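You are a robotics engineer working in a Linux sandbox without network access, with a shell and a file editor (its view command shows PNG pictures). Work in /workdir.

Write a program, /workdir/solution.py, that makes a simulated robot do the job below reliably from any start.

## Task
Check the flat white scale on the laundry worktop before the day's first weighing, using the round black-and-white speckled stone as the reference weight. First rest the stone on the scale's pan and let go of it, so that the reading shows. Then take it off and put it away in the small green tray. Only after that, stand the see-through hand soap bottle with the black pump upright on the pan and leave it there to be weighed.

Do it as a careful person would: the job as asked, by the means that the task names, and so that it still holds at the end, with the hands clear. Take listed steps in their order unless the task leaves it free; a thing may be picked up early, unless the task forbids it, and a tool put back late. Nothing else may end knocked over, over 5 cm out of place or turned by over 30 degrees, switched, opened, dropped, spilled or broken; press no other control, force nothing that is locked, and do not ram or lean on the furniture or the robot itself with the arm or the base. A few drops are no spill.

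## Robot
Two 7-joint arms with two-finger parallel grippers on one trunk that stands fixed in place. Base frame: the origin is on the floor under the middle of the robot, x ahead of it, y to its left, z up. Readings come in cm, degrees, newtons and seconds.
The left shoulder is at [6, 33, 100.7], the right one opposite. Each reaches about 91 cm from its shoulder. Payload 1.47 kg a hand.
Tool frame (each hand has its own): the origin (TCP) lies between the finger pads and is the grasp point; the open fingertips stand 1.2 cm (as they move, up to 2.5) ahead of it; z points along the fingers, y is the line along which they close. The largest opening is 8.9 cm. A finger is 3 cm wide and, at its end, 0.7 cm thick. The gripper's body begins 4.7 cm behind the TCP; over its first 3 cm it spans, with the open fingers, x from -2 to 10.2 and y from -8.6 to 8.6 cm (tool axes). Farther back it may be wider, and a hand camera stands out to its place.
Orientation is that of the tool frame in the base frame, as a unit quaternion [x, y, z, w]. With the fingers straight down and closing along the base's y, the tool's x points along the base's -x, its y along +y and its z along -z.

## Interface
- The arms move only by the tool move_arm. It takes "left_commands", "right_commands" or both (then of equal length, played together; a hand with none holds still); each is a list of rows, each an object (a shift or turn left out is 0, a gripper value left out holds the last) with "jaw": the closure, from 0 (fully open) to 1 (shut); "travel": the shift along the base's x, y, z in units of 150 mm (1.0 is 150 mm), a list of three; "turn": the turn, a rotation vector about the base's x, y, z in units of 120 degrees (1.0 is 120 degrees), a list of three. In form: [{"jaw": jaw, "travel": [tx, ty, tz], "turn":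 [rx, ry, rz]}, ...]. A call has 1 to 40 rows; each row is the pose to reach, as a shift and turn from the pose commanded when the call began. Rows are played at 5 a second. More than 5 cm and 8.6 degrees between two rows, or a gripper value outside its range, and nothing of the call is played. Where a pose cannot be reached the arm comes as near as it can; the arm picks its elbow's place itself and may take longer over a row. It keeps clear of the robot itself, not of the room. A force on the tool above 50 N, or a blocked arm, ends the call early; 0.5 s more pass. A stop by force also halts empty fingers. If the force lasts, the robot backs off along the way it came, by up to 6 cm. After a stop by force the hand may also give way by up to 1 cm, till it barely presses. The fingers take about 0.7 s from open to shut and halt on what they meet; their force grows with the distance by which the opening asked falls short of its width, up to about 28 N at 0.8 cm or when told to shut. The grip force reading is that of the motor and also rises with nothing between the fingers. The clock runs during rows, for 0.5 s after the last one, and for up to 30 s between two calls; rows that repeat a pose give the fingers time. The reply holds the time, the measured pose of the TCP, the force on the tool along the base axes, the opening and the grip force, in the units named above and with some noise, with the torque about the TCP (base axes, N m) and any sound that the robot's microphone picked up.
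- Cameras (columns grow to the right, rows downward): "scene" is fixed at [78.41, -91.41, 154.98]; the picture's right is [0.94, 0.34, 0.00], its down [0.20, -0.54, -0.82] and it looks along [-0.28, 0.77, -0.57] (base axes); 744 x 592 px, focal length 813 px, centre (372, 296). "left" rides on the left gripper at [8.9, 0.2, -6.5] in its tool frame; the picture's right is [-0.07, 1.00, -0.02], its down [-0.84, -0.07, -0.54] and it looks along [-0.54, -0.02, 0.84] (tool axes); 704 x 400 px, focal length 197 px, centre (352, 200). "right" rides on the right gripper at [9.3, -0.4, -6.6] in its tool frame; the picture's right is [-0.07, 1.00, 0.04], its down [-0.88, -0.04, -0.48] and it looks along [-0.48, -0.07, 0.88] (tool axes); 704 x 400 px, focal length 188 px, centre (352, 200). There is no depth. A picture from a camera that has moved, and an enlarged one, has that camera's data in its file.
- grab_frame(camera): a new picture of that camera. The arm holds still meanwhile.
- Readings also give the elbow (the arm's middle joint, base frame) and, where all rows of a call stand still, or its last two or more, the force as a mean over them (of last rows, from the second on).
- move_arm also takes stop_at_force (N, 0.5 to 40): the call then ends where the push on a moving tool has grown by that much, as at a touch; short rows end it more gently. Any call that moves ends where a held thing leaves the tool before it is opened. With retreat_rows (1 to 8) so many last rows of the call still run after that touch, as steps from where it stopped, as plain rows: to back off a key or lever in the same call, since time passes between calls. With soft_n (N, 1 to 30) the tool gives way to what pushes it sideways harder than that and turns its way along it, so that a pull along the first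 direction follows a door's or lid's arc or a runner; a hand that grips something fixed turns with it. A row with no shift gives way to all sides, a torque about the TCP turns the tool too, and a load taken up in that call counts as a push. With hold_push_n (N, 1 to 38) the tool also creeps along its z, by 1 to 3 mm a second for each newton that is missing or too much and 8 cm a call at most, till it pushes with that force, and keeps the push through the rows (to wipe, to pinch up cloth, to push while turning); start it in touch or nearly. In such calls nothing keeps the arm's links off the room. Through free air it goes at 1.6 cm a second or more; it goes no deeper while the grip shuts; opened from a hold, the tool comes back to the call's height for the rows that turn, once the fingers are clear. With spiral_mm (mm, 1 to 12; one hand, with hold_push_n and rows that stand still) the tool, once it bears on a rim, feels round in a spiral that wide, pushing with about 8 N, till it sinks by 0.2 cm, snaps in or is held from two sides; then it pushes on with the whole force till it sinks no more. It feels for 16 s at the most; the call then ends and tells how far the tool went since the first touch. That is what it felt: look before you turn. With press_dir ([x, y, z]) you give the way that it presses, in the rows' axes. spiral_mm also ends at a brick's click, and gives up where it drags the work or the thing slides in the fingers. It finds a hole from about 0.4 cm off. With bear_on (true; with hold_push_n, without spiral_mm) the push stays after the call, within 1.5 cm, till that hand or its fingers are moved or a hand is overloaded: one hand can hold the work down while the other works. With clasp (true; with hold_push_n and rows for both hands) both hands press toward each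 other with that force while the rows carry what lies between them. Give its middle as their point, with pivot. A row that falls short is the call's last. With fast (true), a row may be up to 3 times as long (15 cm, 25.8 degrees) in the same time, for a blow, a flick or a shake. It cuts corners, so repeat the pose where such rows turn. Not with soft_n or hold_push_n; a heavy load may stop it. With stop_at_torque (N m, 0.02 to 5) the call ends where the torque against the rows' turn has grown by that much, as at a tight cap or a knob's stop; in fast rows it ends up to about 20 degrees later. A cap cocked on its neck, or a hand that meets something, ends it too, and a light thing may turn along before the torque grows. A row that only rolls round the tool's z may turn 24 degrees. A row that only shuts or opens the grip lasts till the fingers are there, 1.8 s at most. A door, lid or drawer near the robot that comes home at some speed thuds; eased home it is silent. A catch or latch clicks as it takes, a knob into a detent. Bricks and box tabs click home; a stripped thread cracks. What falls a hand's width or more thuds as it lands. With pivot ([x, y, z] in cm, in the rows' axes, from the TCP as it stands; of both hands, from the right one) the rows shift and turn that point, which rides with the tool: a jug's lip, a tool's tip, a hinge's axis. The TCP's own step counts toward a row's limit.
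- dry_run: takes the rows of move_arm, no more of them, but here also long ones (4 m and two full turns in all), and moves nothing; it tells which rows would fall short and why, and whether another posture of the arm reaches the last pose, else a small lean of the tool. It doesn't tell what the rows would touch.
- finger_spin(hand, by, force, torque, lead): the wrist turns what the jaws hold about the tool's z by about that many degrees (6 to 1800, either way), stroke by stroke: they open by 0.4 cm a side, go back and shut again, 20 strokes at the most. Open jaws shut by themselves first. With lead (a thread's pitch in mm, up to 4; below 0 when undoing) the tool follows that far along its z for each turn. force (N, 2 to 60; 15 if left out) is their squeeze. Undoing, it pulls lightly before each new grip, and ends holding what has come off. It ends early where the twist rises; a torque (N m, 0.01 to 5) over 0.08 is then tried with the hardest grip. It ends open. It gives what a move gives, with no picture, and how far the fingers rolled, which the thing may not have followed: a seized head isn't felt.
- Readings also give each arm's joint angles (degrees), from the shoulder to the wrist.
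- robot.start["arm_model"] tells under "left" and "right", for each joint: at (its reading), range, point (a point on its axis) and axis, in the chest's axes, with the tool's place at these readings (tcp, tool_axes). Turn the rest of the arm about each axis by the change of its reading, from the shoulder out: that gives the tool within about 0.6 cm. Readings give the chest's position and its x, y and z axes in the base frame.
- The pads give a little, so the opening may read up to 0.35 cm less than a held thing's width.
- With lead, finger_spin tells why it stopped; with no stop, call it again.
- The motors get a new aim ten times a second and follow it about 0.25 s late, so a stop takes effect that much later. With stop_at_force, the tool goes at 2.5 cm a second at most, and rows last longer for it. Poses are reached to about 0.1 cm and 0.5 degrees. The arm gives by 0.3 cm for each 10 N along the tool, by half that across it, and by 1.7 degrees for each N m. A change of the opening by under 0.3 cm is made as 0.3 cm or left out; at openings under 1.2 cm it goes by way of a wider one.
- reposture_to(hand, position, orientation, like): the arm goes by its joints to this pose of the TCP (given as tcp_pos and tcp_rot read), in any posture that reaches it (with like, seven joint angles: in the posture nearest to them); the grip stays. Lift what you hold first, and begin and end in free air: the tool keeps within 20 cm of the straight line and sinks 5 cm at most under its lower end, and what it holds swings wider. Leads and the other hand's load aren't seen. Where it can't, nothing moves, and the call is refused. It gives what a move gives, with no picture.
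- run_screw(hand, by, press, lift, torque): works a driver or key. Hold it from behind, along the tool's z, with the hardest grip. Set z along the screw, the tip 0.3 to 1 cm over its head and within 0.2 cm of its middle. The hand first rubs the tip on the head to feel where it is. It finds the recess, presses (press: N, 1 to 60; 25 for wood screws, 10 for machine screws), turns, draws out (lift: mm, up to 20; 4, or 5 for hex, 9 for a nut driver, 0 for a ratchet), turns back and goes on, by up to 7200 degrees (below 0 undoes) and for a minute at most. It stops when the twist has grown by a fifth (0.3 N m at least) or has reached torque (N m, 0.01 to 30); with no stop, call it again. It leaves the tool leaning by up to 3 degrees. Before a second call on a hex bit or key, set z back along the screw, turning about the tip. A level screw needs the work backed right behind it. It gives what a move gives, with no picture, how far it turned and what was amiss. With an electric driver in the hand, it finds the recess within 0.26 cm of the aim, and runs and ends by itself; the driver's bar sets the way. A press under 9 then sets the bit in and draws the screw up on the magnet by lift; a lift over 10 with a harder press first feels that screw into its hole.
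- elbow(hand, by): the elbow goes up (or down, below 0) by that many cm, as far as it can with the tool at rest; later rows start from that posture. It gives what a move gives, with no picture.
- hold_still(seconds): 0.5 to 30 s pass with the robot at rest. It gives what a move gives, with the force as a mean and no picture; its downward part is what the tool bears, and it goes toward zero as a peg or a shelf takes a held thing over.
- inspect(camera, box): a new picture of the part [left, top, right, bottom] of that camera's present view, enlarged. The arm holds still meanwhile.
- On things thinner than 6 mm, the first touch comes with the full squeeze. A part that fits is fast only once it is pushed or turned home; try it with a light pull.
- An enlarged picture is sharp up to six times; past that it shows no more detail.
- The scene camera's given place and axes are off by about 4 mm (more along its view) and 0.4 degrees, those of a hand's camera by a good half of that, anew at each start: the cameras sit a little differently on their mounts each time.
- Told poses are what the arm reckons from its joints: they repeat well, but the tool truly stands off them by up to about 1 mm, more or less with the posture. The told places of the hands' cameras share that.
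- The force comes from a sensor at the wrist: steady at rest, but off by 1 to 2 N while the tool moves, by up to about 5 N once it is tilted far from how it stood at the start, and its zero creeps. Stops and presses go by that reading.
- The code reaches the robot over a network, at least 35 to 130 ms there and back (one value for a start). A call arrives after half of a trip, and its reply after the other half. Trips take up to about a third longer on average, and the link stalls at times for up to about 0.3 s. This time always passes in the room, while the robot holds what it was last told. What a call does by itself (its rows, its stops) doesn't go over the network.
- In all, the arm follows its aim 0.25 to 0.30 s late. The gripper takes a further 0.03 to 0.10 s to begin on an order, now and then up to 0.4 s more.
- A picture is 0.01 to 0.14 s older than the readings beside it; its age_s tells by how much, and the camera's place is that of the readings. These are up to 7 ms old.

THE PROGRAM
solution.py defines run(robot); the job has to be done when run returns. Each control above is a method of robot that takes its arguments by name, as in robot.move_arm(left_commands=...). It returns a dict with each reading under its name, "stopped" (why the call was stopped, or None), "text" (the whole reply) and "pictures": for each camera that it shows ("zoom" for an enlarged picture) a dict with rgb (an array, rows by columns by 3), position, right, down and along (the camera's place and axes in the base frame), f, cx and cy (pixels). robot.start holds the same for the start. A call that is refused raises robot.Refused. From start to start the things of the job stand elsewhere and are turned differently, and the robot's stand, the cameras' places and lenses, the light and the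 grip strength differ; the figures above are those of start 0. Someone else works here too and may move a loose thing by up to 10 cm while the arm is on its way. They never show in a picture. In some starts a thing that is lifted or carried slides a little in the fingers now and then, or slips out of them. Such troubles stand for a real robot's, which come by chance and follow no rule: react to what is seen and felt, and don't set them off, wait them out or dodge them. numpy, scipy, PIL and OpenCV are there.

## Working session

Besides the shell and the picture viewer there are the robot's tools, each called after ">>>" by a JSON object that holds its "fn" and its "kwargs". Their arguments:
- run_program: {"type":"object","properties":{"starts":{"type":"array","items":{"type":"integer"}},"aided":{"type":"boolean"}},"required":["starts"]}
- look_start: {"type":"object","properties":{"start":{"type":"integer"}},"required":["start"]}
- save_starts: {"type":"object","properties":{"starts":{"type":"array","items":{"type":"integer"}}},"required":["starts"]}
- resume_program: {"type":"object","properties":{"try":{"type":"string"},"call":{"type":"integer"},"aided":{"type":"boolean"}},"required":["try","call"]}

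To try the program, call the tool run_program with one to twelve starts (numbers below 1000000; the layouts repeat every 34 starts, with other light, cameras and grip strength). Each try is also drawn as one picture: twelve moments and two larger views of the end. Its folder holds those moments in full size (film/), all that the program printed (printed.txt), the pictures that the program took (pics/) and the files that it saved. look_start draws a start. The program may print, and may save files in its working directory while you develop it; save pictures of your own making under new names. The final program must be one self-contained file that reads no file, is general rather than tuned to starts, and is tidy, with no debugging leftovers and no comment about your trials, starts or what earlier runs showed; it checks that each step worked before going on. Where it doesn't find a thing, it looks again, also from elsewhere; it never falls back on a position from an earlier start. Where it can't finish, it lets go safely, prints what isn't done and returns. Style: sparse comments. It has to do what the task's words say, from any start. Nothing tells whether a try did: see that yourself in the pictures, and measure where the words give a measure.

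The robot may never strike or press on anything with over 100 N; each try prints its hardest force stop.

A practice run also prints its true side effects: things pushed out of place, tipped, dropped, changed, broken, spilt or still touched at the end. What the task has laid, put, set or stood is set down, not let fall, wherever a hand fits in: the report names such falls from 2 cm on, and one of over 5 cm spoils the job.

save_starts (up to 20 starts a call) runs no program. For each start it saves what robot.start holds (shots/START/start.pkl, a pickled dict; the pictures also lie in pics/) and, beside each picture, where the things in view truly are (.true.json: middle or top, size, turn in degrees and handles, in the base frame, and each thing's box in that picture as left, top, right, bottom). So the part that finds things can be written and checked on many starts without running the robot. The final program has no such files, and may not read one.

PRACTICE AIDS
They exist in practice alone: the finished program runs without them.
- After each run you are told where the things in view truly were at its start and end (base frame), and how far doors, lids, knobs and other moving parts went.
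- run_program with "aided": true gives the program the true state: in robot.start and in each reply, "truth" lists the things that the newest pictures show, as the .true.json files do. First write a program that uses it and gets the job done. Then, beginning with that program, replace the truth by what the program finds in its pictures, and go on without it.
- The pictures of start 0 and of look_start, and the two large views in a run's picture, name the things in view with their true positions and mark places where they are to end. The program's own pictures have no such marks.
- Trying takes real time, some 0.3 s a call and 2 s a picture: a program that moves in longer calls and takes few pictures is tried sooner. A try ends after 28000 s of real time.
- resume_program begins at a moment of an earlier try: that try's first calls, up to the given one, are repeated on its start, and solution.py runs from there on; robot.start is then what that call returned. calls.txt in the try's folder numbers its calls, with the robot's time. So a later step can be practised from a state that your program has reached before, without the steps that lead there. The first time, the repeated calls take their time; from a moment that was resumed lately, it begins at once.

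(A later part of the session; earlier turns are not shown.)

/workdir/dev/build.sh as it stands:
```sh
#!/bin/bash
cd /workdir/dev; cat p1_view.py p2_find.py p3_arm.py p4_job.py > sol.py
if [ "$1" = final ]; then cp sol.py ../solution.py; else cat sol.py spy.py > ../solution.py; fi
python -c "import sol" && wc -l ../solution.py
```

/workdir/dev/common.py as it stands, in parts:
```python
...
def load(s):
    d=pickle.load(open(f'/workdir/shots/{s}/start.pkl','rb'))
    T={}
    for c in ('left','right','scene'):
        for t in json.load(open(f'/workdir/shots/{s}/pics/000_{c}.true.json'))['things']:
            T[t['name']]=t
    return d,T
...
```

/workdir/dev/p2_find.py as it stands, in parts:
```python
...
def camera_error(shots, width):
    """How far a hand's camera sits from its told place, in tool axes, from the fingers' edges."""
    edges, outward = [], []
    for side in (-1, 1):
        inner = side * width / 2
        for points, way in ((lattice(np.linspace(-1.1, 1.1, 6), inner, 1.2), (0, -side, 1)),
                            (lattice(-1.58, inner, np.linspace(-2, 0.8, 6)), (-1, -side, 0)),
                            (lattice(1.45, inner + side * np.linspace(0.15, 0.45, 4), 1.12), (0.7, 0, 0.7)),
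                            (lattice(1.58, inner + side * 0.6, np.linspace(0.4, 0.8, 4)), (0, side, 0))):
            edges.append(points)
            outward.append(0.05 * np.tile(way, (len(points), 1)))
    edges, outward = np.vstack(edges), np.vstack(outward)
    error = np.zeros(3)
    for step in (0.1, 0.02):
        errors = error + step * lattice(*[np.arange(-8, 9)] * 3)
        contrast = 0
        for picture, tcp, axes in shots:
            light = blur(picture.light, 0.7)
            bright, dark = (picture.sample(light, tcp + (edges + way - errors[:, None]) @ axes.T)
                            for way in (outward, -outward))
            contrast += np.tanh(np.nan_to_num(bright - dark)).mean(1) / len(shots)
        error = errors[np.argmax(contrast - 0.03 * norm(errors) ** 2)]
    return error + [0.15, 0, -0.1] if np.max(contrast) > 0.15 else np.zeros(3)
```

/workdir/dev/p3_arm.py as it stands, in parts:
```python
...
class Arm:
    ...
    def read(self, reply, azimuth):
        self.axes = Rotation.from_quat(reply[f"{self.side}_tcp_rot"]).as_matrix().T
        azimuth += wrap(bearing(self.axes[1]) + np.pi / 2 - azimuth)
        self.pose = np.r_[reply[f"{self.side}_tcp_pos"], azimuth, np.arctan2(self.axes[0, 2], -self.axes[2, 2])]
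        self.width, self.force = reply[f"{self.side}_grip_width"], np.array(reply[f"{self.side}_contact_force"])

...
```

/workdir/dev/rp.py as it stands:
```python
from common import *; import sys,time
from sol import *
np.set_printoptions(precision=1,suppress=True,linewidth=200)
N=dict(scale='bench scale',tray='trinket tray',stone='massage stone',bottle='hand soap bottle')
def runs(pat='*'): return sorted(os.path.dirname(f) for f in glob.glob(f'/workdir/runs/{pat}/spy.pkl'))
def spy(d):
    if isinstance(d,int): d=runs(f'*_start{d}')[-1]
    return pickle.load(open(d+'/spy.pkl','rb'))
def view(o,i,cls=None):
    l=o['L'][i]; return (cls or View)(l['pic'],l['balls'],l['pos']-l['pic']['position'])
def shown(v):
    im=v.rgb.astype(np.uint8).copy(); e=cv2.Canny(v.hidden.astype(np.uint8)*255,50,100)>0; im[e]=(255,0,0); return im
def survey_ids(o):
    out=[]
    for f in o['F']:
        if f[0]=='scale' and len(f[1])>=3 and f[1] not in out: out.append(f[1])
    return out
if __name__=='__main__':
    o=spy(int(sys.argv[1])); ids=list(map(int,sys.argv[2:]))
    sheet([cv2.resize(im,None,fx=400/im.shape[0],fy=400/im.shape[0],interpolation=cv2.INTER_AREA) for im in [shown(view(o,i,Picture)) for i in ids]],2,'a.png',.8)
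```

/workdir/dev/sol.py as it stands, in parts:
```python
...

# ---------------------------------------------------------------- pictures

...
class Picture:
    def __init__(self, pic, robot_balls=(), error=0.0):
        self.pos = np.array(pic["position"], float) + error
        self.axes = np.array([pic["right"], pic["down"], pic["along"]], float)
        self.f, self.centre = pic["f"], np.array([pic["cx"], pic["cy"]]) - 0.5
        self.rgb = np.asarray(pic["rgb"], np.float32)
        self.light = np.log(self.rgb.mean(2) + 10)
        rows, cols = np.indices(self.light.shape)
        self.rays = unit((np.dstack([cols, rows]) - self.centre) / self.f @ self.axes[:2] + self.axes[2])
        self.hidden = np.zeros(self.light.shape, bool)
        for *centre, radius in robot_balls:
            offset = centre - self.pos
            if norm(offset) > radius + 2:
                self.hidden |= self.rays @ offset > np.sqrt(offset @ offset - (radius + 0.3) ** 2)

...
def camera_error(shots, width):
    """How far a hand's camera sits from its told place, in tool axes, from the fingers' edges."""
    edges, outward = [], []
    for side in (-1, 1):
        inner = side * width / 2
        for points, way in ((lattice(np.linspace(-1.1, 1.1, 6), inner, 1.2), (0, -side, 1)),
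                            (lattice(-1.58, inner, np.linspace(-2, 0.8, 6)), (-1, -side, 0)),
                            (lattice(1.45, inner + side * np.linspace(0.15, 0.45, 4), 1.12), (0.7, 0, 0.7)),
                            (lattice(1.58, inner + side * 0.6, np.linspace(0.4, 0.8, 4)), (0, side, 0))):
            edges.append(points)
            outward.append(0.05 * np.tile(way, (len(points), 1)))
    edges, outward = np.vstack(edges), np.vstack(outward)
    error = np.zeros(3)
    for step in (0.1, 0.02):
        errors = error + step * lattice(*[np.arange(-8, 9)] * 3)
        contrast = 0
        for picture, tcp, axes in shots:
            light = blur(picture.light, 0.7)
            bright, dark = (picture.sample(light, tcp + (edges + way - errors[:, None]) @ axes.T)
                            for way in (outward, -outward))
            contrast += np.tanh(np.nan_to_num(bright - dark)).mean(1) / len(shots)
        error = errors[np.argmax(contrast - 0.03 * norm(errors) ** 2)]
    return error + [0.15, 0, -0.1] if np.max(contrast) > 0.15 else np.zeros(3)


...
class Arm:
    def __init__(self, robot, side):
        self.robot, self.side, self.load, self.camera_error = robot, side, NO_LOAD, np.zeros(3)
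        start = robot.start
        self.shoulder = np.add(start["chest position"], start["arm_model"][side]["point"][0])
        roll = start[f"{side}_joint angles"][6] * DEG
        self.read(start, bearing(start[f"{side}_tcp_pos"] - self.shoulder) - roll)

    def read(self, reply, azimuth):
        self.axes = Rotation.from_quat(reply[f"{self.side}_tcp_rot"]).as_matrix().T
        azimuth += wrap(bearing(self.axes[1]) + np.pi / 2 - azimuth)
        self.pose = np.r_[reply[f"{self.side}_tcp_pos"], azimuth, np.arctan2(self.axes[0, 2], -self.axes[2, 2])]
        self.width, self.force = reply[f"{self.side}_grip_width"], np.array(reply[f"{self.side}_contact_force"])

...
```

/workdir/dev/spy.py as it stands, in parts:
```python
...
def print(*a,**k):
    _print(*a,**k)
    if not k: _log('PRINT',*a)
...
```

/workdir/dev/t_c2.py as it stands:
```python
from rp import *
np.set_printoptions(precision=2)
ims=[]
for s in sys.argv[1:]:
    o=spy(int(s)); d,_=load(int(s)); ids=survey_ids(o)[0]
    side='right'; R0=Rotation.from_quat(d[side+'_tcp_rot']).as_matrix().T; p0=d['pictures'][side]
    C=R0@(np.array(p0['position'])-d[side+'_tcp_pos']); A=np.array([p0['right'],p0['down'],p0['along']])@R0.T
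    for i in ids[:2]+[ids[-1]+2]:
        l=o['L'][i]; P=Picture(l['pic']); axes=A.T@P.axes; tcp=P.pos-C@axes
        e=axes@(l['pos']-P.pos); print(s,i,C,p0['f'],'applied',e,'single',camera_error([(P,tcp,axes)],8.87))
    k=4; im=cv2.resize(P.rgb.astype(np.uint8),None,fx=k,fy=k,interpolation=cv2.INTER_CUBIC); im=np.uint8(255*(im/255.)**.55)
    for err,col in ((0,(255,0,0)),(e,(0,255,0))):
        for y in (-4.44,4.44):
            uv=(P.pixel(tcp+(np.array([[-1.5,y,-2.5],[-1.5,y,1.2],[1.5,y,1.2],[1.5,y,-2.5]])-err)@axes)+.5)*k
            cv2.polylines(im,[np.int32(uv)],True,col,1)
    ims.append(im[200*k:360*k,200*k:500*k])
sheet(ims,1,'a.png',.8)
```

```bash
cd /workdir/dev && cat > t_c3.py <<'EOF'
from rp import *
import sol,inspect
np.set_printoptions(precision=2)
src=inspect.getsource(sol.camera_error).replace("        error = errors[np.arg","        k=np.argsort(-contrast)[:3]; print(step,contrast[k],errors[k].tolist(), np.isnan(bright).mean(), (bright-dark)[k[0]])\n        error = errors[np.arg")
exec(src)
o=spy(1); d,_=load(1)
side='right'; R0=Rotation.from_quat(d[side+'_tcp_rot']).as_matrix().T; p0=d['pictures'][side]
C=R0@(np.array(p0['position'])-d[side+'_tcp_pos']); A=np.array([p0['right'],p0['down'],p0['along']])@R0.T
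for i in (4,8):
    l=o['L'][i]; P=Picture(l['pic']); axes=A.T@P.axes; tcp=P.pos-C@axes
    print(camera_error([(P,tcp,axes)],8.87))
EOF
python t_c3.py | cut -c1-420
```

```text
0.1 [0.17 0.16 0.16] [[-0.8, -0.4, 0.5], [-0.30000000000000004, -0.7000000000000001, -0.7000000000000001], [-0.4, -0.6000000000000001, -0.4]] 0.008182373295338897 [ 0.04  0.03  0.01  0.14 -0.    0.12  0.01 -0.04  0.02  0.05  0.07  1.1   1.24  1.41  1.57  1.55 -0.06 -0.    0.61  0.8   0.03  0.06  0.04 -0.11  0.13  0.03  0.07  0.72  0.01  0.04 -0.02 -0.06 -0.06
 -0.07 -0.04  0.    0.04  0.05 -0.01 -0.03]
0.02 [0.15 0.15 0.15] [[0.26000000000000006, 0.2, 0.16], [0.28, 0.2, 0.14], [0.26000000000000006, 0.2, 0.18]] 0.010731732139222471 [ 0.45 -0.03  0.1   0.21  0.11  0.05  0.01  0.    0.01 -0.05  1.05 -0.06  0.17  1.15  1.    0.07  1.79  1.27  0.21  0.   -0.02  0.19 -0.06 -0.06  0.01  0.07 -0.    0.08  0.07  0.03  0.04  0.05  0.09
  0.11  0.08 -0.    0.02 -0.01  0.04  0.05]
[0.41 0.2  0.06]
0.1 [0.24 0.23 0.23] [[-0.8, -0.8, 0.1], [-0.5, -0.7000000000000001, -0.4], [-0.7000000000000001, -0.8, -0.1]] 2.0354162426216163e-05 [ 0.29 -0.03  0.06  0.69  1.38  1.76  0.01 -0.02  0.02  0.    0.01  0.01  0.98  1.44  1.7   1.47  0.77  1.23  1.43  1.25  0.01 -0.01 -0.04  0.01  0.    0.01  0.05  0.06 -0.02  0.01  0.   -0.03 -0.04
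 -0.03 -0.02 -0.01  0.   -0.   -0.   -0.02]
0.02 [0.23 0.23 0.23] [[-0.48, -0.7000000000000001, -0.4], [-0.48, -0.7000000000000001, -0.38], [-0.5, -0.7000000000000001, -0.36000000000000004]] 0.0 [-0.03 -0.02  0.21  0.49  1.27  1.61  0.07 -0.01  0.01  0.01 -0.03  0.68  0.69  0.97  1.21  1.4   0.83  1.21  1.29  1.26  0.   -0.02 -0.11 -0.02  0.04  0.04  0.04  0.    0.05  0.08  0.04 -0.12  0.03
  0.02 -0.01 -0.03  0.02 -0.   -0.02 -0.01]
[-0.33 -0.7  -0.48]
```

```bash
cd /workdir/dev && sed -i 's/errors\[:, None\]) @ axes.T)/errors[:, None]) @ axes)/' p2_find.py && ./build.sh && python t_c2.py 0 1 | cut -c1-200 | sed 's/.*single//'; cat > sm.py <<'EOF'
import sys,glob,re,os,numpy as np
pat=sys.argv[1] if len(sys.argv)>1 else sorted(glob.glob('/workdir/runs/*'))[-1].split('/')[-1][:3]
for d in sorted(glob.glob(f'/workdir/runs/{pat}*'),key=lambda d:int(d.split('start')[-1])):
    L=open(d+'/log.txt').read().splitlines(); out=[]
    for l in L:
        t=l[6:]; t=re.sub(r'\s+',' ',t)
        if t.startswith('outline'): out.append('o'+t[8:12]+t[t.rindex('['):].replace(' ',''))
        if t.startswith('GRASP'): v=re.findall(r'-?[\d.]+',t); out.append('G(az%.0f t%.0f r%s)'%(float(v[3]),float(v[4]),v[-1]))
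        if t.startswith('dry'): out.append('dry')
        if t.startswith('PRINT'): out.append('@'+l[:5].strip()+' '+t[6:].replace('Trying again: ','')[:60])
    print(d.split('start')[-1],L[-1][:5].strip()+'s',' '.join(out))
EOF
cat > lg.sh <<'EOF'
#!/bin/bash
# lg.sh start from to [exclude]
awk -v a=$2 -v b=$3 '$1>=a && $1<=b' $(ls -d /workdir/runs/*_start$1 | tail -1)/log.txt | grep -Ev "${4:-XXXX}" | sed 's/  */ /g; s/\[ /[/g; s/() //; s/, /,/g' | cut -c1-${5:-200}
EOF
chmod +x lg.sh; python sm.py
```

```text
1065 ../solution.py
 [ 0.01 -0.12  0.18]
 [ 0.03 -0.14  0.18]
 [ 0.03 -0.1   0.18]
 [ 0.19 -0.16 -0.12]
 [ 0.19 -0.16 -0.1 ]
 [ 0.21 -0.16 -0.14]
1 156.2s o0.84[0.3,0.59,0.1] G(az-60 t0 r1.8) o0.84[-0.13,0.62,0.1] G(az-70 t10 r1.8) G(az-90 t62 r0.8) @156.2 Done.
```

>>> {"fn": "run_program", "kwargs": {"starts": [2,3,4,5,6,7], "aided": true}}

```text
start 2: the program ran to its end; ended at 152 s after 141 calls; force stops 0; side effects: none; picture: runs/014_start2/film.png
truly, at the start (base frame, cm): massage stone middle [62.3, -15.0, 93.0], turned 44.0 degrees; bench scale pan top [71.7, -30.6, 92.6], turned -76.0 degrees; trinket tray middle [74.5, -10.1, 91.6], turned 108.0 degrees; hand soap bottle middle [68.4, -53.4, 100.0], turned -92.0 degrees; hand soap pump middle [67.5, -53.7, 110.8], slid to -0.0 (shut 0.0, open 1.1)
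truly, at the end (base frame, cm): massage stone middle [74.2, -10.0, 93.4], turned 47.0 degrees; bench scale pan top [71.7, -30.6, 92.6], turned -76.0 degrees; trinket tray middle [74.5, -10.1, 91.6], turned 108.0 degrees; hand soap bottle middle [71.4, -30.9, 101.8], turned -81.0 degrees; hand soap pump middle [70.6, -31.4, 112.6], slid to -0.0 (shut 0.0, open 1.1); bench scale tare button middle [63.0, -38.5, 92.7], slid to -0.0 (shut 0.0, open 0.2); bench scale middle [69.9, -31.1, 91.7], turned -76.0 degrees; refill beaker middle [71.8, -60.8, 94.6], turned 91.0 degrees
truly, parts that move: hand soap pump slides from 0 (shut) to 11 (open) mm: -0 at the start, -0 to -0 on the way, -0 at the end; shampoo canister tap turns from 0 (shut) to 90 (open) degrees: 0 at the start, 0 to 0 on the way, 0 at the end; bench scale tare button slides from 0 (shut) to 2 (open) mm: -0 at the start, -0 to -0 on the way, -0 at the end; shower gel canister tap turns from 0 (shut) to 90 (open) degrees: 0 at the start, 0 to 0 on the way, 0 at the end; laundry unit third top drawer slides from 0 (shut) to 390 (open) mm: 0 at the start, 0 to 0 on the way, 0 at the end; laundry unit third third drawer slides from 0 (shut) to 390 (open) mm: 0 at the start, 0 to 0 on the way, 0 at the end
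Done.

start 3: the program ran to its end; ended at 236 s after 217 calls; force stops 0; side effects: none; picture: runs/014_start3/film.png
truly, at the start (base frame, cm): massage stone middle [64.1, 0.5, 92.0], turned 114.0 degrees; bench scale pan top [72.8, -25.8, 91.6], turned -80.0 degrees; trinket tray middle [79.2, -0.2, 90.6], turned -62.0 degrees; hand soap bottle middle [70.3, -49.6, 98.9], turned 6.0 degrees; press dial middle [62.9, 53.9, 93.3], turned to 0.0 degrees (shut 0.0, open 180.0); bench scale tare button middle [63.5, -33.0, 91.7], slid to -0.0 (shut 0.0, open 0.2)
truly, at the end (base frame, cm): massage stone middle [79.1, 1.6, 92.4], turned 66.0 degrees; bench scale pan top [72.8, -25.8, 91.6], turned -80.0 degrees; trinket tray middle [79.2, -0.2, 90.6], turned -62.0 degrees; hand soap bottle middle [71.9, -25.8, 100.7], turned 13.0 degrees; hand soap pump middle [72.3, -26.6, 111.6], slid to -0.0 (shut 0.0, open 1.1); bench scale tare button middle [63.5, -33.0, 91.7], slid to -0.0 (shut 0.0, open 0.2); refill beaker middle [58.3, -47.1, 93.5], turned 86.0 degrees; bench scale middle [71.0, -26.1, 90.7], turned -80.0 degrees; shampoo canister tap middle [79.1, -50.0, 111.2], turned to 0.0 degrees (shut 0.0, open 90.0); refill beaker middle [56.8, -67.0, 93.5], turned 86.0 degrees; press dial middle [62.9, 53.9, 93.3], turned to 0.0 degrees (shut 0.0, open 180.0)
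truly, parts that move: press dial turns from 0 (shut) to 180 (open) degrees: 0 at the start, 0 to 0 on the way, 0 at the end; bench scale tare button slides from 0 (shut) to 2 (open) mm: -0 at the start, -0 to -0 on the way, -0 at the end; hand soap pump slides from 0 (shut) to 11 (open) mm: -0 at the start, -0 to -0 on the way, -0 at the end; shampoo canister tap turns from 0 (shut) to 90 (open) degrees: 0 at the start, 0 to 0 on the way, 0 at the end; shower gel canister tap turns from 0 (shut) to 90 (open) degrees: 0 at the start, 0 to 0 on the way, 0 at the end; laundry unit third top drawer slides from 0 (shut) to 390 (open) mm: 0 at the start, 0 to 0 on the way, 0 at the end; laundry unit third third drawer slides from 0 (shut) to 390 (open) mm: 0 at the start, 0 to 0 on the way, 0 at the end
Trying again: the bottle is no longer where it was.
Trying again: the bottle is no longer where it was.
Trying again: the bottle is no longer where it was.
Trying again: the bottle is no longer where it was.
Trying again: the bottle is no longer where it was.
Done.

start 4: the program ran to its end; ended at 204 s after 193 calls; force stops 0; side effects: none; picture: runs/014_start4/film.png
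truly, at the start (base frame, cm): massage stone middle [48.6, -33.7, 93.1], turned 178.0 degrees; bench scale pan top [41.3, -53.8, 92.7], turned -139.0 degrees; trinket tray middle [62.6, -38.1, 91.7], turned -44.0 degrees; hand soap bottle middle [37.7, -74.2, 100.0], turned 132.0 degrees; bench scale tare button middle [30.3, -49.6, 92.8], slid to -0.0 (shut 0.0, open 0.2); bench scale middle [40.1, -52.5, 91.8], turned -139.0 degrees; hand soap pump middle [38.2, -73.3, 110.9], slid to -0.0 (shut 0.0, open 1.1); refill beaker middle [25.8, -68.9, 94.6], turned 17.0 degrees
truly, at the end (base frame, cm): massage stone middle [63.1, -38.1, 93.5], turned -112.0 degrees; bench scale pan top [41.3, -53.8, 92.7], turned -139.0 degrees; trinket tray middle [62.6, -38.1, 91.7], turned -44.0 degrees; hand soap bottle middle [41.6, -53.5, 101.8], turned 162.0 degrees; hand soap pump middle [41.6, -52.5, 112.7], slid to -0.0 (shut 0.0, open 1.1); bench scale tare button middle [30.3, -49.6, 92.8], slid to -0.0 (shut 0.0, open 0.2); bench scale middle [40.1, -52.4, 91.8], turned -139.0 degrees; refill beaker middle [25.8, -68.9, 94.6], turned 17.0 degrees
truly, parts that move: bench scale tare button slides from 0 (shut) to 2 (open) mm: -0 at the start, -0 to -0 on the way, -0 at the end; hand soap pump slides from 0 (shut) to 11 (open) mm: -0 at the start, -0 to 0.1 on the way, -0 at the end; shampoo canister tap turns from 0 (shut) to 90 (open) degrees: 0 at the start, 0 to 0 on the way, 0 at the end; shower gel canister tap turns from 0 (shut) to 90 (open) degrees: 0 at the start, 0 to 0 on the way, 0 at the end; press dial turns from 0 (shut) to 180 (open) degrees: 0 at the start, 0 to 0 on the way, 0 at the end; laundry unit third top drawer slides from 0 (shut)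 to 390 (open) mm: 0 at the start, 0 to 0 on the way, 0 at the end; laundry unit third third drawer slides from 0 (shut) to 390 (open) mm: 40.7 at the start, 40.7 to 40.7 on the way, 40.7 at the end
Done.

start 5: the program crashed; ended at 253 s after 259 calls; force stops 0; side effects: none; picture: runs/014_start5/film.png
truly, at the start (base frame, cm): massage stone middle [53.8, 15.2, 92.6], turned -28.0 degrees; bench scale pan top [70.0, -10.0, 92.1], turned -108.0 degrees; trinket tray middle [71.7, 11.6, 91.1], turned -176.0 degrees; hand soap bottle middle [55.9, -45.9, 99.5], turned -169.0 degrees; bench scale tare button middle [58.5, -12.1, 92.2], slid to -0.0 (shut 0.0, open 0.2); hand soap pump middle [55.5, -45.0, 110.4], slid to -0.0 (shut 0.0, open 1.1); bench scale middle [68.3, -9.4, 91.2], turned -108.0 degrees; refill beaker middle [61.9, -40.1, 94.1], turned 91.0 degrees
truly, at the end (base frame, cm): massage stone middle [71.6, 11.3, 93.0], turned 54.0 degrees; bench scale pan top [70.0, -10.0, 92.1], turned -108.0 degrees; trinket tray middle [71.7, 11.6, 91.1], turned -176.0 degrees; hand soap bottle middle [55.9, -45.9, 99.5], turned -169.0 degrees; hand soap pump middle [55.5, -45.0, 110.4], slid to -0.0 (shut 0.0, open 1.1); refill beaker middle [61.9, -40.1, 94.1], turned 91.0 degrees; refill beaker middle [62.3, -60.1, 94.1], turned 91.0 degrees; shampoo canister tap middle [82.9, -41.0, 111.8], turned to 0.0 degrees (shut 0.0, open 90.0); press dial middle [56.8, 60.8, 93.8], turned to 0.0 degrees (shut 0.0, open 180.0); shower gel canister tap middle [83.4, -61.0, 111.8], turned to 0.0 degrees (shut 0.0, open 90.0); bench scale tare button middle [58.5, -12.1, 92.2], slid to -0.0 (shut 0.0, open 0.2)
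truly, parts that move: bench scale tare button slides from 0 (shut) to 2 (open) mm: -0 at the start, -0 to -0 on the way, -0 at the end; hand soap pump slides from 0 (shut) to 11 (open) mm: -0 at the start, -0 to -0 on the way, -0 at the end; press dial turns from 0 (shut) to 180 (open) degrees: 0 at the start, 0 to 0 on the way, 0 at the end; shower gel canister tap turns from 0 (shut) to 90 (open) degrees: 0 at the start, 0 to 0 on the way, 0 at the end; shampoo canister tap turns from 0 (shut) to 90 (open) degrees: 0 at the start, 0 to 0 on the way, 0 at the end; laundry unit third top drawer slides from 0 (shut) to 390 (open) mm: 0 at the start, 0 to 0 on the way, 0 at the end; laundry unit third third drawer slides from 0 (shut) to 390 (open) mm: 0 at the start, 0 to 0 on the way, 0 at the end
Trying again: the bottle is no longer where it was.
Trying again: the bottle is no longer where it was.
Trying again: the bottle is no longer where it was.
Trying again: the bottle is no longer where it was.
Trying again: the bottle is no longer where it was.
Trying again: the bottle is no longer where it was.
Trying again: the bottle is no longer where it was.
Trying again: the bottle is no longer where it was.
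Trying again: the bottle is no longer where it was.
Trying again: the bottle is no longer where it was.
Traceback (most recent call last):
  File "solution.py", line 1062, in run
    try: _run(_Spy(robot))
         ~~~~^^^^^^^^^^^^^
  File "solution.py", line 1003, in run
    job.transfer("bottle", "scale")
    ~~~~~~~~~~~~^^^^^^^^^^^^^^^^^^^
  File "solution.py", line 993, in transfer
    raise Setback("too many setbacks")
<run_path>.Setback: too many setbacks

start 6: the program ran to its end; ended at 165 s after 184 calls; force stops 0; side effects: none; picture: runs/014_start6/film.png
truly, at the start (base frame, cm): massage stone middle [50.0, 13.4, 92.3], turned -3.0 degrees; bench scale pan top [65.6, -5.9, 91.9], turned -103.0 degrees; trinket tray middle [71.5, 14.0, 90.9], turned 121.0 degrees; hand soap bottle middle [73.9, -26.3, 99.2], turned 158.0 degrees; bench scale tare button middle [54.2, -8.9, 92.0], slid to -0.0 (shut 0.0, open 0.2); bench scale middle [63.8, -5.5, 91.0], turned -103.0 degrees; hand soap pump middle [74.0, -25.3, 110.1], slid to -0.0 (shut 0.0, open 1.1); refill beaker middle [60.6, -36.4, 93.8], turned 92.0 degrees
truly, at the end (base frame, cm): massage stone middle [71.2, 14.0, 92.7], turned 39.0 degrees; bench scale pan top [65.6, -5.9, 91.9], turned -103.0 degrees; trinket tray middle [71.5, 14.0, 90.9], turned 121.0 degrees; hand soap bottle middle [65.2, -5.7, 101.0], turned 162.0 degrees; hand soap pump middle [65.2, -4.7, 111.9], slid to -0.0 (shut 0.0, open 1.1); bench scale tare button middle [54.2, -8.9, 92.0], slid to -0.0 (shut 0.0, open 0.2); bench scale middle [63.8, -5.5, 91.0], turned -103.0 degrees; refill beaker middle [60.6, -36.4, 93.8], turned 92.0 degrees; press dial middle [55.0, 64.5, 93.6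], turned to 0.0 degrees (shut 0.0, open 180.0)
truly, parts that move: bench scale tare button slides from 0 (shut) to 2 (open) mm: -0 at the start, -0 to -0 on the way, -0 at the end; hand soap pump slides from 0 (shut) to 11 (open) mm: -0 at the start, -0 to -0 on the way, -0 at the end; press dial turns from 0 (shut) to 180 (open) degrees: 0 at the start, 0 to 0 on the way, 0 at the end; shampoo canister tap turns from 0 (shut) to 90 (open) degrees: 0 at the start, 0 to 0 on the way, 0 at the end; shower gel canister tap turns from 0 (shut) to 90 (open) degrees: 0 at the start, 0 to 0 on the way, 0 at the end; laundry unit third top drawer slides from 0 (shut) to 390 (open) mm: 0 at the start, 0 to 0 on the way, 0 at the end; laundry unit third third drawer slides from 0 (shut) to 390 (open) mm: 0 at the start, 0 to 0 on the way, 0 at the end
Trying again: the stone's outline is unclear.
Trying again: the stone's outline is unclear.
Done.

start 7: the program ran to its end; ended at 154 s after 156 calls; force stops 0; side effects: none; picture: runs/014_start7/film.png
truly, at the start (base frame, cm): massage stone middle [55.2, 15.0, 91.4], turned -86.0 degrees; bench scale pan top [61.9, -10.7, 90.9], turned -99.0 degrees; trinket tray middle [66.0, 10.8, 89.9], turned 89.0 degrees; hand soap bottle middle [53.2, -25.9, 98.3], turned 180.0 degrees; hand soap pump middle [52.9, -25.0, 109.2], slid to -0.0 (shut 0.0, open 1.1); bench scale tare button middle [50.8, -14.6, 91.0], slid to -0.0 (shut 0.0, open 0.2); bench scale middle [60.1, -10.5, 90.0], turned -99.0 degrees; refill beaker middle [59.6, -41.7, 92.9], turned 89.0 degrees
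truly, at the end (base frame, cm): massage stone middle [65.8, 10.5, 91.8], turned -147.0 degrees; bench scale pan top [61.9, -10.7, 90.9], turned -99.0 degrees; trinket tray middle [66.0, 10.8, 89.9], turned 89.0 degrees; hand soap bottle middle [61.4, -10.9, 100.1], turned 171.0 degrees; hand soap pump middle [61.2, -9.9, 111.0], slid to -0.0 (shut 0.0, open 1.1); bench scale tare button middle [50.8, -14.6, 91.0], slid to -0.0 (shut 0.0, open 0.2); bench scale middle [60.1, -10.5, 90.0], turned -99.0 degrees; refill beaker middle [59.6, -41.7, 92.9], turned 89.0 degrees; press dial middle [59.1, 59.4, 92.6], turned to 0.0 degrees (shut 0.0, open 180.0)
truly, parts that move: hand soap pump slides from 0 (shut) to 11 (open) mm: -0 at the start, -0 to -0 on the way, -0 at the end; bench scale tare button slides from 0 (shut) to 2 (open) mm: -0 at the start, -0 to -0 on the way, -0 at the end; press dial turns from 0 (shut) to 180 (open) degrees: 0 at the start, 0 to 0 on the way, 0 at the end; shampoo canister tap turns from 0 (shut) to 90 (open) degrees: 0 at the start, 0 to 0 on the way, 0 at the end; shower gel canister tap turns from 0 (shut) to 90 (open) degrees: 0 at the start, 0 to 0 on the way, 0 at the end; laundry unit third top drawer slides from 0 (shut) to 390 (open) mm: 0 at the start, 0 to 0 on the way, 0 at the end; laundry unit third third drawer slides from 0 (shut) to 390 (open) mm: 0 at the start, 0 to 0 on the way, 0 at the end
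Trying again: the bottle is no longer where it was.
Done.
```

```bash
cd /workdir/dev && python sm.py
```

```text
2 152.0s o0.76[0.06,-0.34,0.15] G(az10 t10 r1.4) o0.75[-0.02,-0.51,0.15] G(az20 t20 r1.6) G(az-20 t57 r0.1) @152.0 Done.
3 236.1s o0.81[0.49,0.08,0.0] G(az70 t20 r1.7) o0.75[0.14,-0.31,0.0] G(az50 t40 r2.3) G(az-10 t57 r0.) @128.5 the bottle is no longer where it was. G(az-10 t57 r0.) @143.6 the bottle is no longer where it was. G(az-10 t57 r0.) @158.2 the bottle is no longer where it was. G(az-10 t57 r0.) @172.4 the bottle is no longer where it was. G(az-10 t57 r0.) @186.6 the bottle is no longer where it was. G(az-10 t57 r0.) @236.1 Done.
4 204.1s o0.81[0.17,0.07,0.0] G(az-30 t10 r1.5) o0.79[0.24,-0.12,0.0] G(az-30 t10 r1.6) G(az-80 t57 r0.2) G(az20 t57 r0.7) @204.1 Done.
5 252.5s o0.82[-0.23,-0.01,-0.05] G(az-10 t30 r2.4) o0.85[-0.05,-0.04,-0.05] G(az-20 t40 r2.) G(az10 t57 r0.3) @125.7 the bottle is no longer where it was. G(az10 t57 r0.3) @138.8 the bottle is no longer where it was. G(az10 t57 r0.3) @152.1 the bottle is no longer where it was. G(az10 t57 r0.3) @165.2 the bottle is no longer where it was. G(az10 t57 r0.3) @178.2 the bottle is no longer where it was. G(az10 t57 r0.3) @192.8 the bottle is no longer where it was. G(az10 t57 r0.3) @206.0 the bottle is no longer where it was. G(az10 t57 r0.3) @219.1 the bottle is no longer where it was. G(az10 t57 r0.3) @232.4 the bottle is no longer where it was. G(az10 t57 r0.3) @245.4 the bottle is no longer where it was.
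6 165.3s o0.23[-0.42,1.09,-0.15] @24.8 the stone's outline is unclear. o0.21[-0.37,1.4,-0.15] @31.8 the stone's outline is unclear. o0.61[0.1,0.01,-0.15] G(az-10 t20 r2.) o0.86[0.31,-0.11,-0.15] G(az0 t40 r1.8) G(az10 t57 r0.) @165.3 Done.
7 154.3s o0.81[-0.12,-0.0,0.05] G(az60 t20 r3.8) o0.87[0.06,0.42,0.05] G(az10 t30 r1.6) G(az40 t57 r0.5) @112.9 the bottle is no longer where it was. G(az40 t57 r0.6) @154.3 Done.
```

```bash
cd /workdir/dev && ./lg.sh 5 115 126 'route|scale|tray|stone|move' ; ./lg.sh 3 118 129 'route|scale|tray|stone|move'; echo; ./lg.sh 4 122 200 'route|scale|tray|stone' 110 | sed 's/ q .*//'; ./lg.sh 6 20 25 'route|scale|tray|bottle|move'
```

```text
116.7 find bottle [33,34,35,36] 0.82 [56. -46.1 90.4 0. ] err [0.1,-0.19,0.05]
120.8 find bottle [38] 0.89 [56.9 -45.5 90.4 0. ] err [1.04,0.37,0.05]
120.8 GRASP [56.9 -45.5 102.8 10. 57. ] w 6.09 h 12.40 rate [0.3]
124.2 find bottle [40] 0.68 [56.8 -46. 90.4 0. ] err [0.93,-0.09,0.05]
125.7 find bottle [41] 0.68 [55.1 -46. 90.4 0. ] err [-0.82,-0.12,0.05]
125.7 PRINT Trying again: the bottle is no longer where it was.
118.3 find bottle [33,34,35,36] 0.78 [70.8 -49.4 89.8 0. ] err [0.53,0.24,0.0]
123.2 find bottle [38] 0.80 [71.5 -49.7 89.8 0. ] err [1.21,-0.06,0.0]
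123.2 GRASP [71.5 -49.7 102.2 -10. 57. ] w 6.09 h 12.40 rate [0.]
126.2 find bottle [40] 0.54 [70.6 -49.9 89.8 0. ] err [0.3,-0.28,0.0]
128.5 find bottle [41] 0.64 [69.4 -49.5 89.8 0. ] err [-0.86,0.11,0.0]
128.5 PRINT Trying again: the bottle is no longer where it was.

124.2 move r 6 [44.2 -32.4 119.7] F [-0.2,0.2,0.0] w 8.66
126.7 move r 6 [37.5 -44.5 119.5] F [0.0,0.2,0.0] w 8.66
131.6 move r 18 [11.8 -69.9 119.5] F [-0.4,-0.1,-0.3] w 8.89
131.6 find bottle [39,40,41,42] 0.84 [38.1 -74. 91.3 0. ] err [0.39,0.23,0.4]
135.6 move r 6 [22.2 -67.5 113. ] F [-0.4,0.1,-0.3] w 8.89
135.6 find bottle [44] 0.83 [38.7 -74.5 91.3 0. ] err [1.03,-0.34,0.4]
135.6 GRASP [38.7 -74.5 103.7 -80. 57. ] w 6.09 h 12.40 rate [0.2]
140.1 move r 13 [37.3 -66.3 109.2] F [0.0,-0.2,0.3] w 8.89
140.1 find bottle [46] 0.51 [37.8 -74.5 91.3 0. ] err [0.07,-0.28,0.4]
141.6 move r 3 [37.9 -69.6 107. ] F [0.0,0.3,0.0] w 8.89
141.6 find bottle [47] 0.65 [37.8 -74.1 91.3 0. ] err [0.14,0.1,0.4]
145.1 move r 13 [38.6 -74.5 103.7] F [-0.1,0.4,0.0] w 8.89
147.1 TRUE hand soap bottle [38.4,-74.1,100.1] 134.0 2 [90.8,109.3]
147.1 move r 5 [38.6 -74.5 103.8] F [-1.4,-0.3,2.9] w 6.36
148.6 TRUE hand soap bottle [38.4,-74.2,101.5] 133.0 2 [92.2,110.7]
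148.6 move r 4 [38.6 -74.6 105.2] F [-0.1,0.0,-3.2] w 6.36
153.9 TRUE hand soap bottle [42.1,-52.3,102.1] 113.0 10 [92.5,111.8]
153.9 move r 18 [41.7 -53.5 108.6] F [0.1,-4.7,12.8] w 5.85
155.7 move r 19 [41.8 -53.4 108.6] F [0.0,0.0,1.3] w 5.85
156.9 move r 19 [41.8 -53.4 108.6] F [0.0,-0.3,0.6] w 5.85
158.9 move r 5 [41.8 -53.4 108.6] F [0.0,0.3,0.1] w 8.85
161.4 TRUE hand soap bottle [43.9,-48.3,101.8] 163.0 0 [92.7,111.0]
161.4 move r 9 [40.3 -45.2 114. ] F [-0.4,0.0,0.0] w 8.85
163.0 move r 5 [40.3 -45.1 114. ] F [-0.2,0.0,0.0] w 8.85
164.9 move r 4 [37.3 -36.9 114.9] F [-0.2,-0.1,-0.1] w 8.85
164.9 find bottle [52] 0.63 [44.6 -49.1 93.1 0. ] err [0.74,-0.81,0.4]
167.3 move r 3 [38.1 -33.2 114.8] F [-0.2,0.1,0.0] w 8.85
167.3 find bottle [54] 0.79 [44.5 -48.9 93.1 0. ] err [0.55,-0.64,0.4]
167.3 GRASP [44.5 -48.9 105.5 20. 57. ] w 6.09 h 12.40 rate [0.7]
172.9 move r 19 [36.6 -51.8 111. ] F [-0.1,-0.5,-0.1] w 8.85
172.9 find bottle [56] 0.49 [45.1 -48. 93.1 0. ] err [1.19,0.31,0.4]
174.4 move r 3 [39.8 -50.7 108.7] F [-0.2,0.0,-0.3] w 8.85
174.4 find bottle [57] 0.81 [43.8 -48.4 93.1 0. ] err [-0.06,-0.09,0.4]
177.7 move r 12 [44.4 -49. 105.5] F [-0.2,0.0,-0.1] w 8.85
179.9 TRUE hand soap bottle [44.3,-48.9,101.8] 162.0 0 [92.6,111.0]
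179.9 move r 5 [44.4 -48.9 105.5] F [-0.3,0.4,-0.3] w 6.4
181.4 TRUE hand soap bottle [44.3,-48.9,103.3] 162.0 0 [94.1,112.5]
181.4 move r 4 [44.4 -49. 107. ] F [-0.1,0.0,-3.3] w 6.4
184.2 TRUE hand soap bottle [41.6,-53.5,104.0] 162.0 0 [94.8,113.2]
184.2 move r 6 [41.6 -53.6 107.7] F [-0.1,0.1,-3.5] w 6.4
187.8 TRUE hand soap bottle [41.6,-53.5,101.8] 162.0 0 [92.7,111.0]
187.8 move r 15 [41.7 -53.5 105.5] F [-0.3,0.3,-2.7] w 6.4
189.8 move r 5 [41.7 -53.6 105.5] F [-0.1,0.0,-0.2] w 8.89
192.2 move r 9 [33.8 -56.5 110.9] F [-0.2,0.2,-0.2] w 8.89
193.9 move r 5 [33.8 -56.5 110.9] F [-0.3,0.1,-0.1] w 8.89
195.6 move r 3 [25.1 -58. 114.9] F [-0.3,0.2,0.1] w 8.89
195.6 find bottle [62] 0.74 [42.4 -53.1 93.1 0. ] err [0.77,0.36,0.4]
 22.3 find stone [8] 0.82 [50. 13.4 90. 0. ] err [-0.04,-0.0,-0.15]
 24.8 outline 0.23 w 6.03 7.42 [49.6 14.5 92.2] [-0.42,1.09,-0.15]
 24.8 PRINT Trying again: the stone's outline is unclear.
```

```bash
cd /workdir/dev && ./lg.sh 4 148 160 'find' 260; python rp.py 4 46 47 48 50 51 49
```

```text
148.6 TRUE hand soap bottle [38.4,-74.2,101.5] 133.0 2 [92.2,110.7]
148.6 move r 4 [38.6 -74.6 105.2] F [-0.1,0.0,-3.2] w 6.36 q [-112 -30 59 141 -29 5 63] 
148.6 route [38.6 -74.6 105.2 -80. 57. ] -> [41.7 -53.6 107.7 -80. 57. ]
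153.9 TRUE hand soap bottle [42.1,-52.3,102.1] 113.0 10 [92.5,111.8]
153.9 move r 18 [41.7 -53.5 108.6] F [0.1,-4.7,12.8] w 5.85 q [-70 -53 50 146 -14 36 68] 
155.7 move r 19 [41.8 -53.4 108.6] F [0.0,0.0,1.3] w 5.85 q [-70 -53 51 147 -14 36 68] stopped in row 3 (right hand): the force on the tool changed by as much as was asked; the commanded pose now l
156.9 move r 19 [41.8 -53.4 108.6] F [0.0,-0.3,0.6] w 5.85 q [-70 -53 51 146 -14 36 68] stopped in row 3 (right hand): the force on the tool changed by as much as was asked; the commanded pose now l
158.9 move r 5 [41.8 -53.4 108.6] F [0.0,0.3,0.1] w 8.85 q [-70 -53 50 146 -14 37 67] 
```

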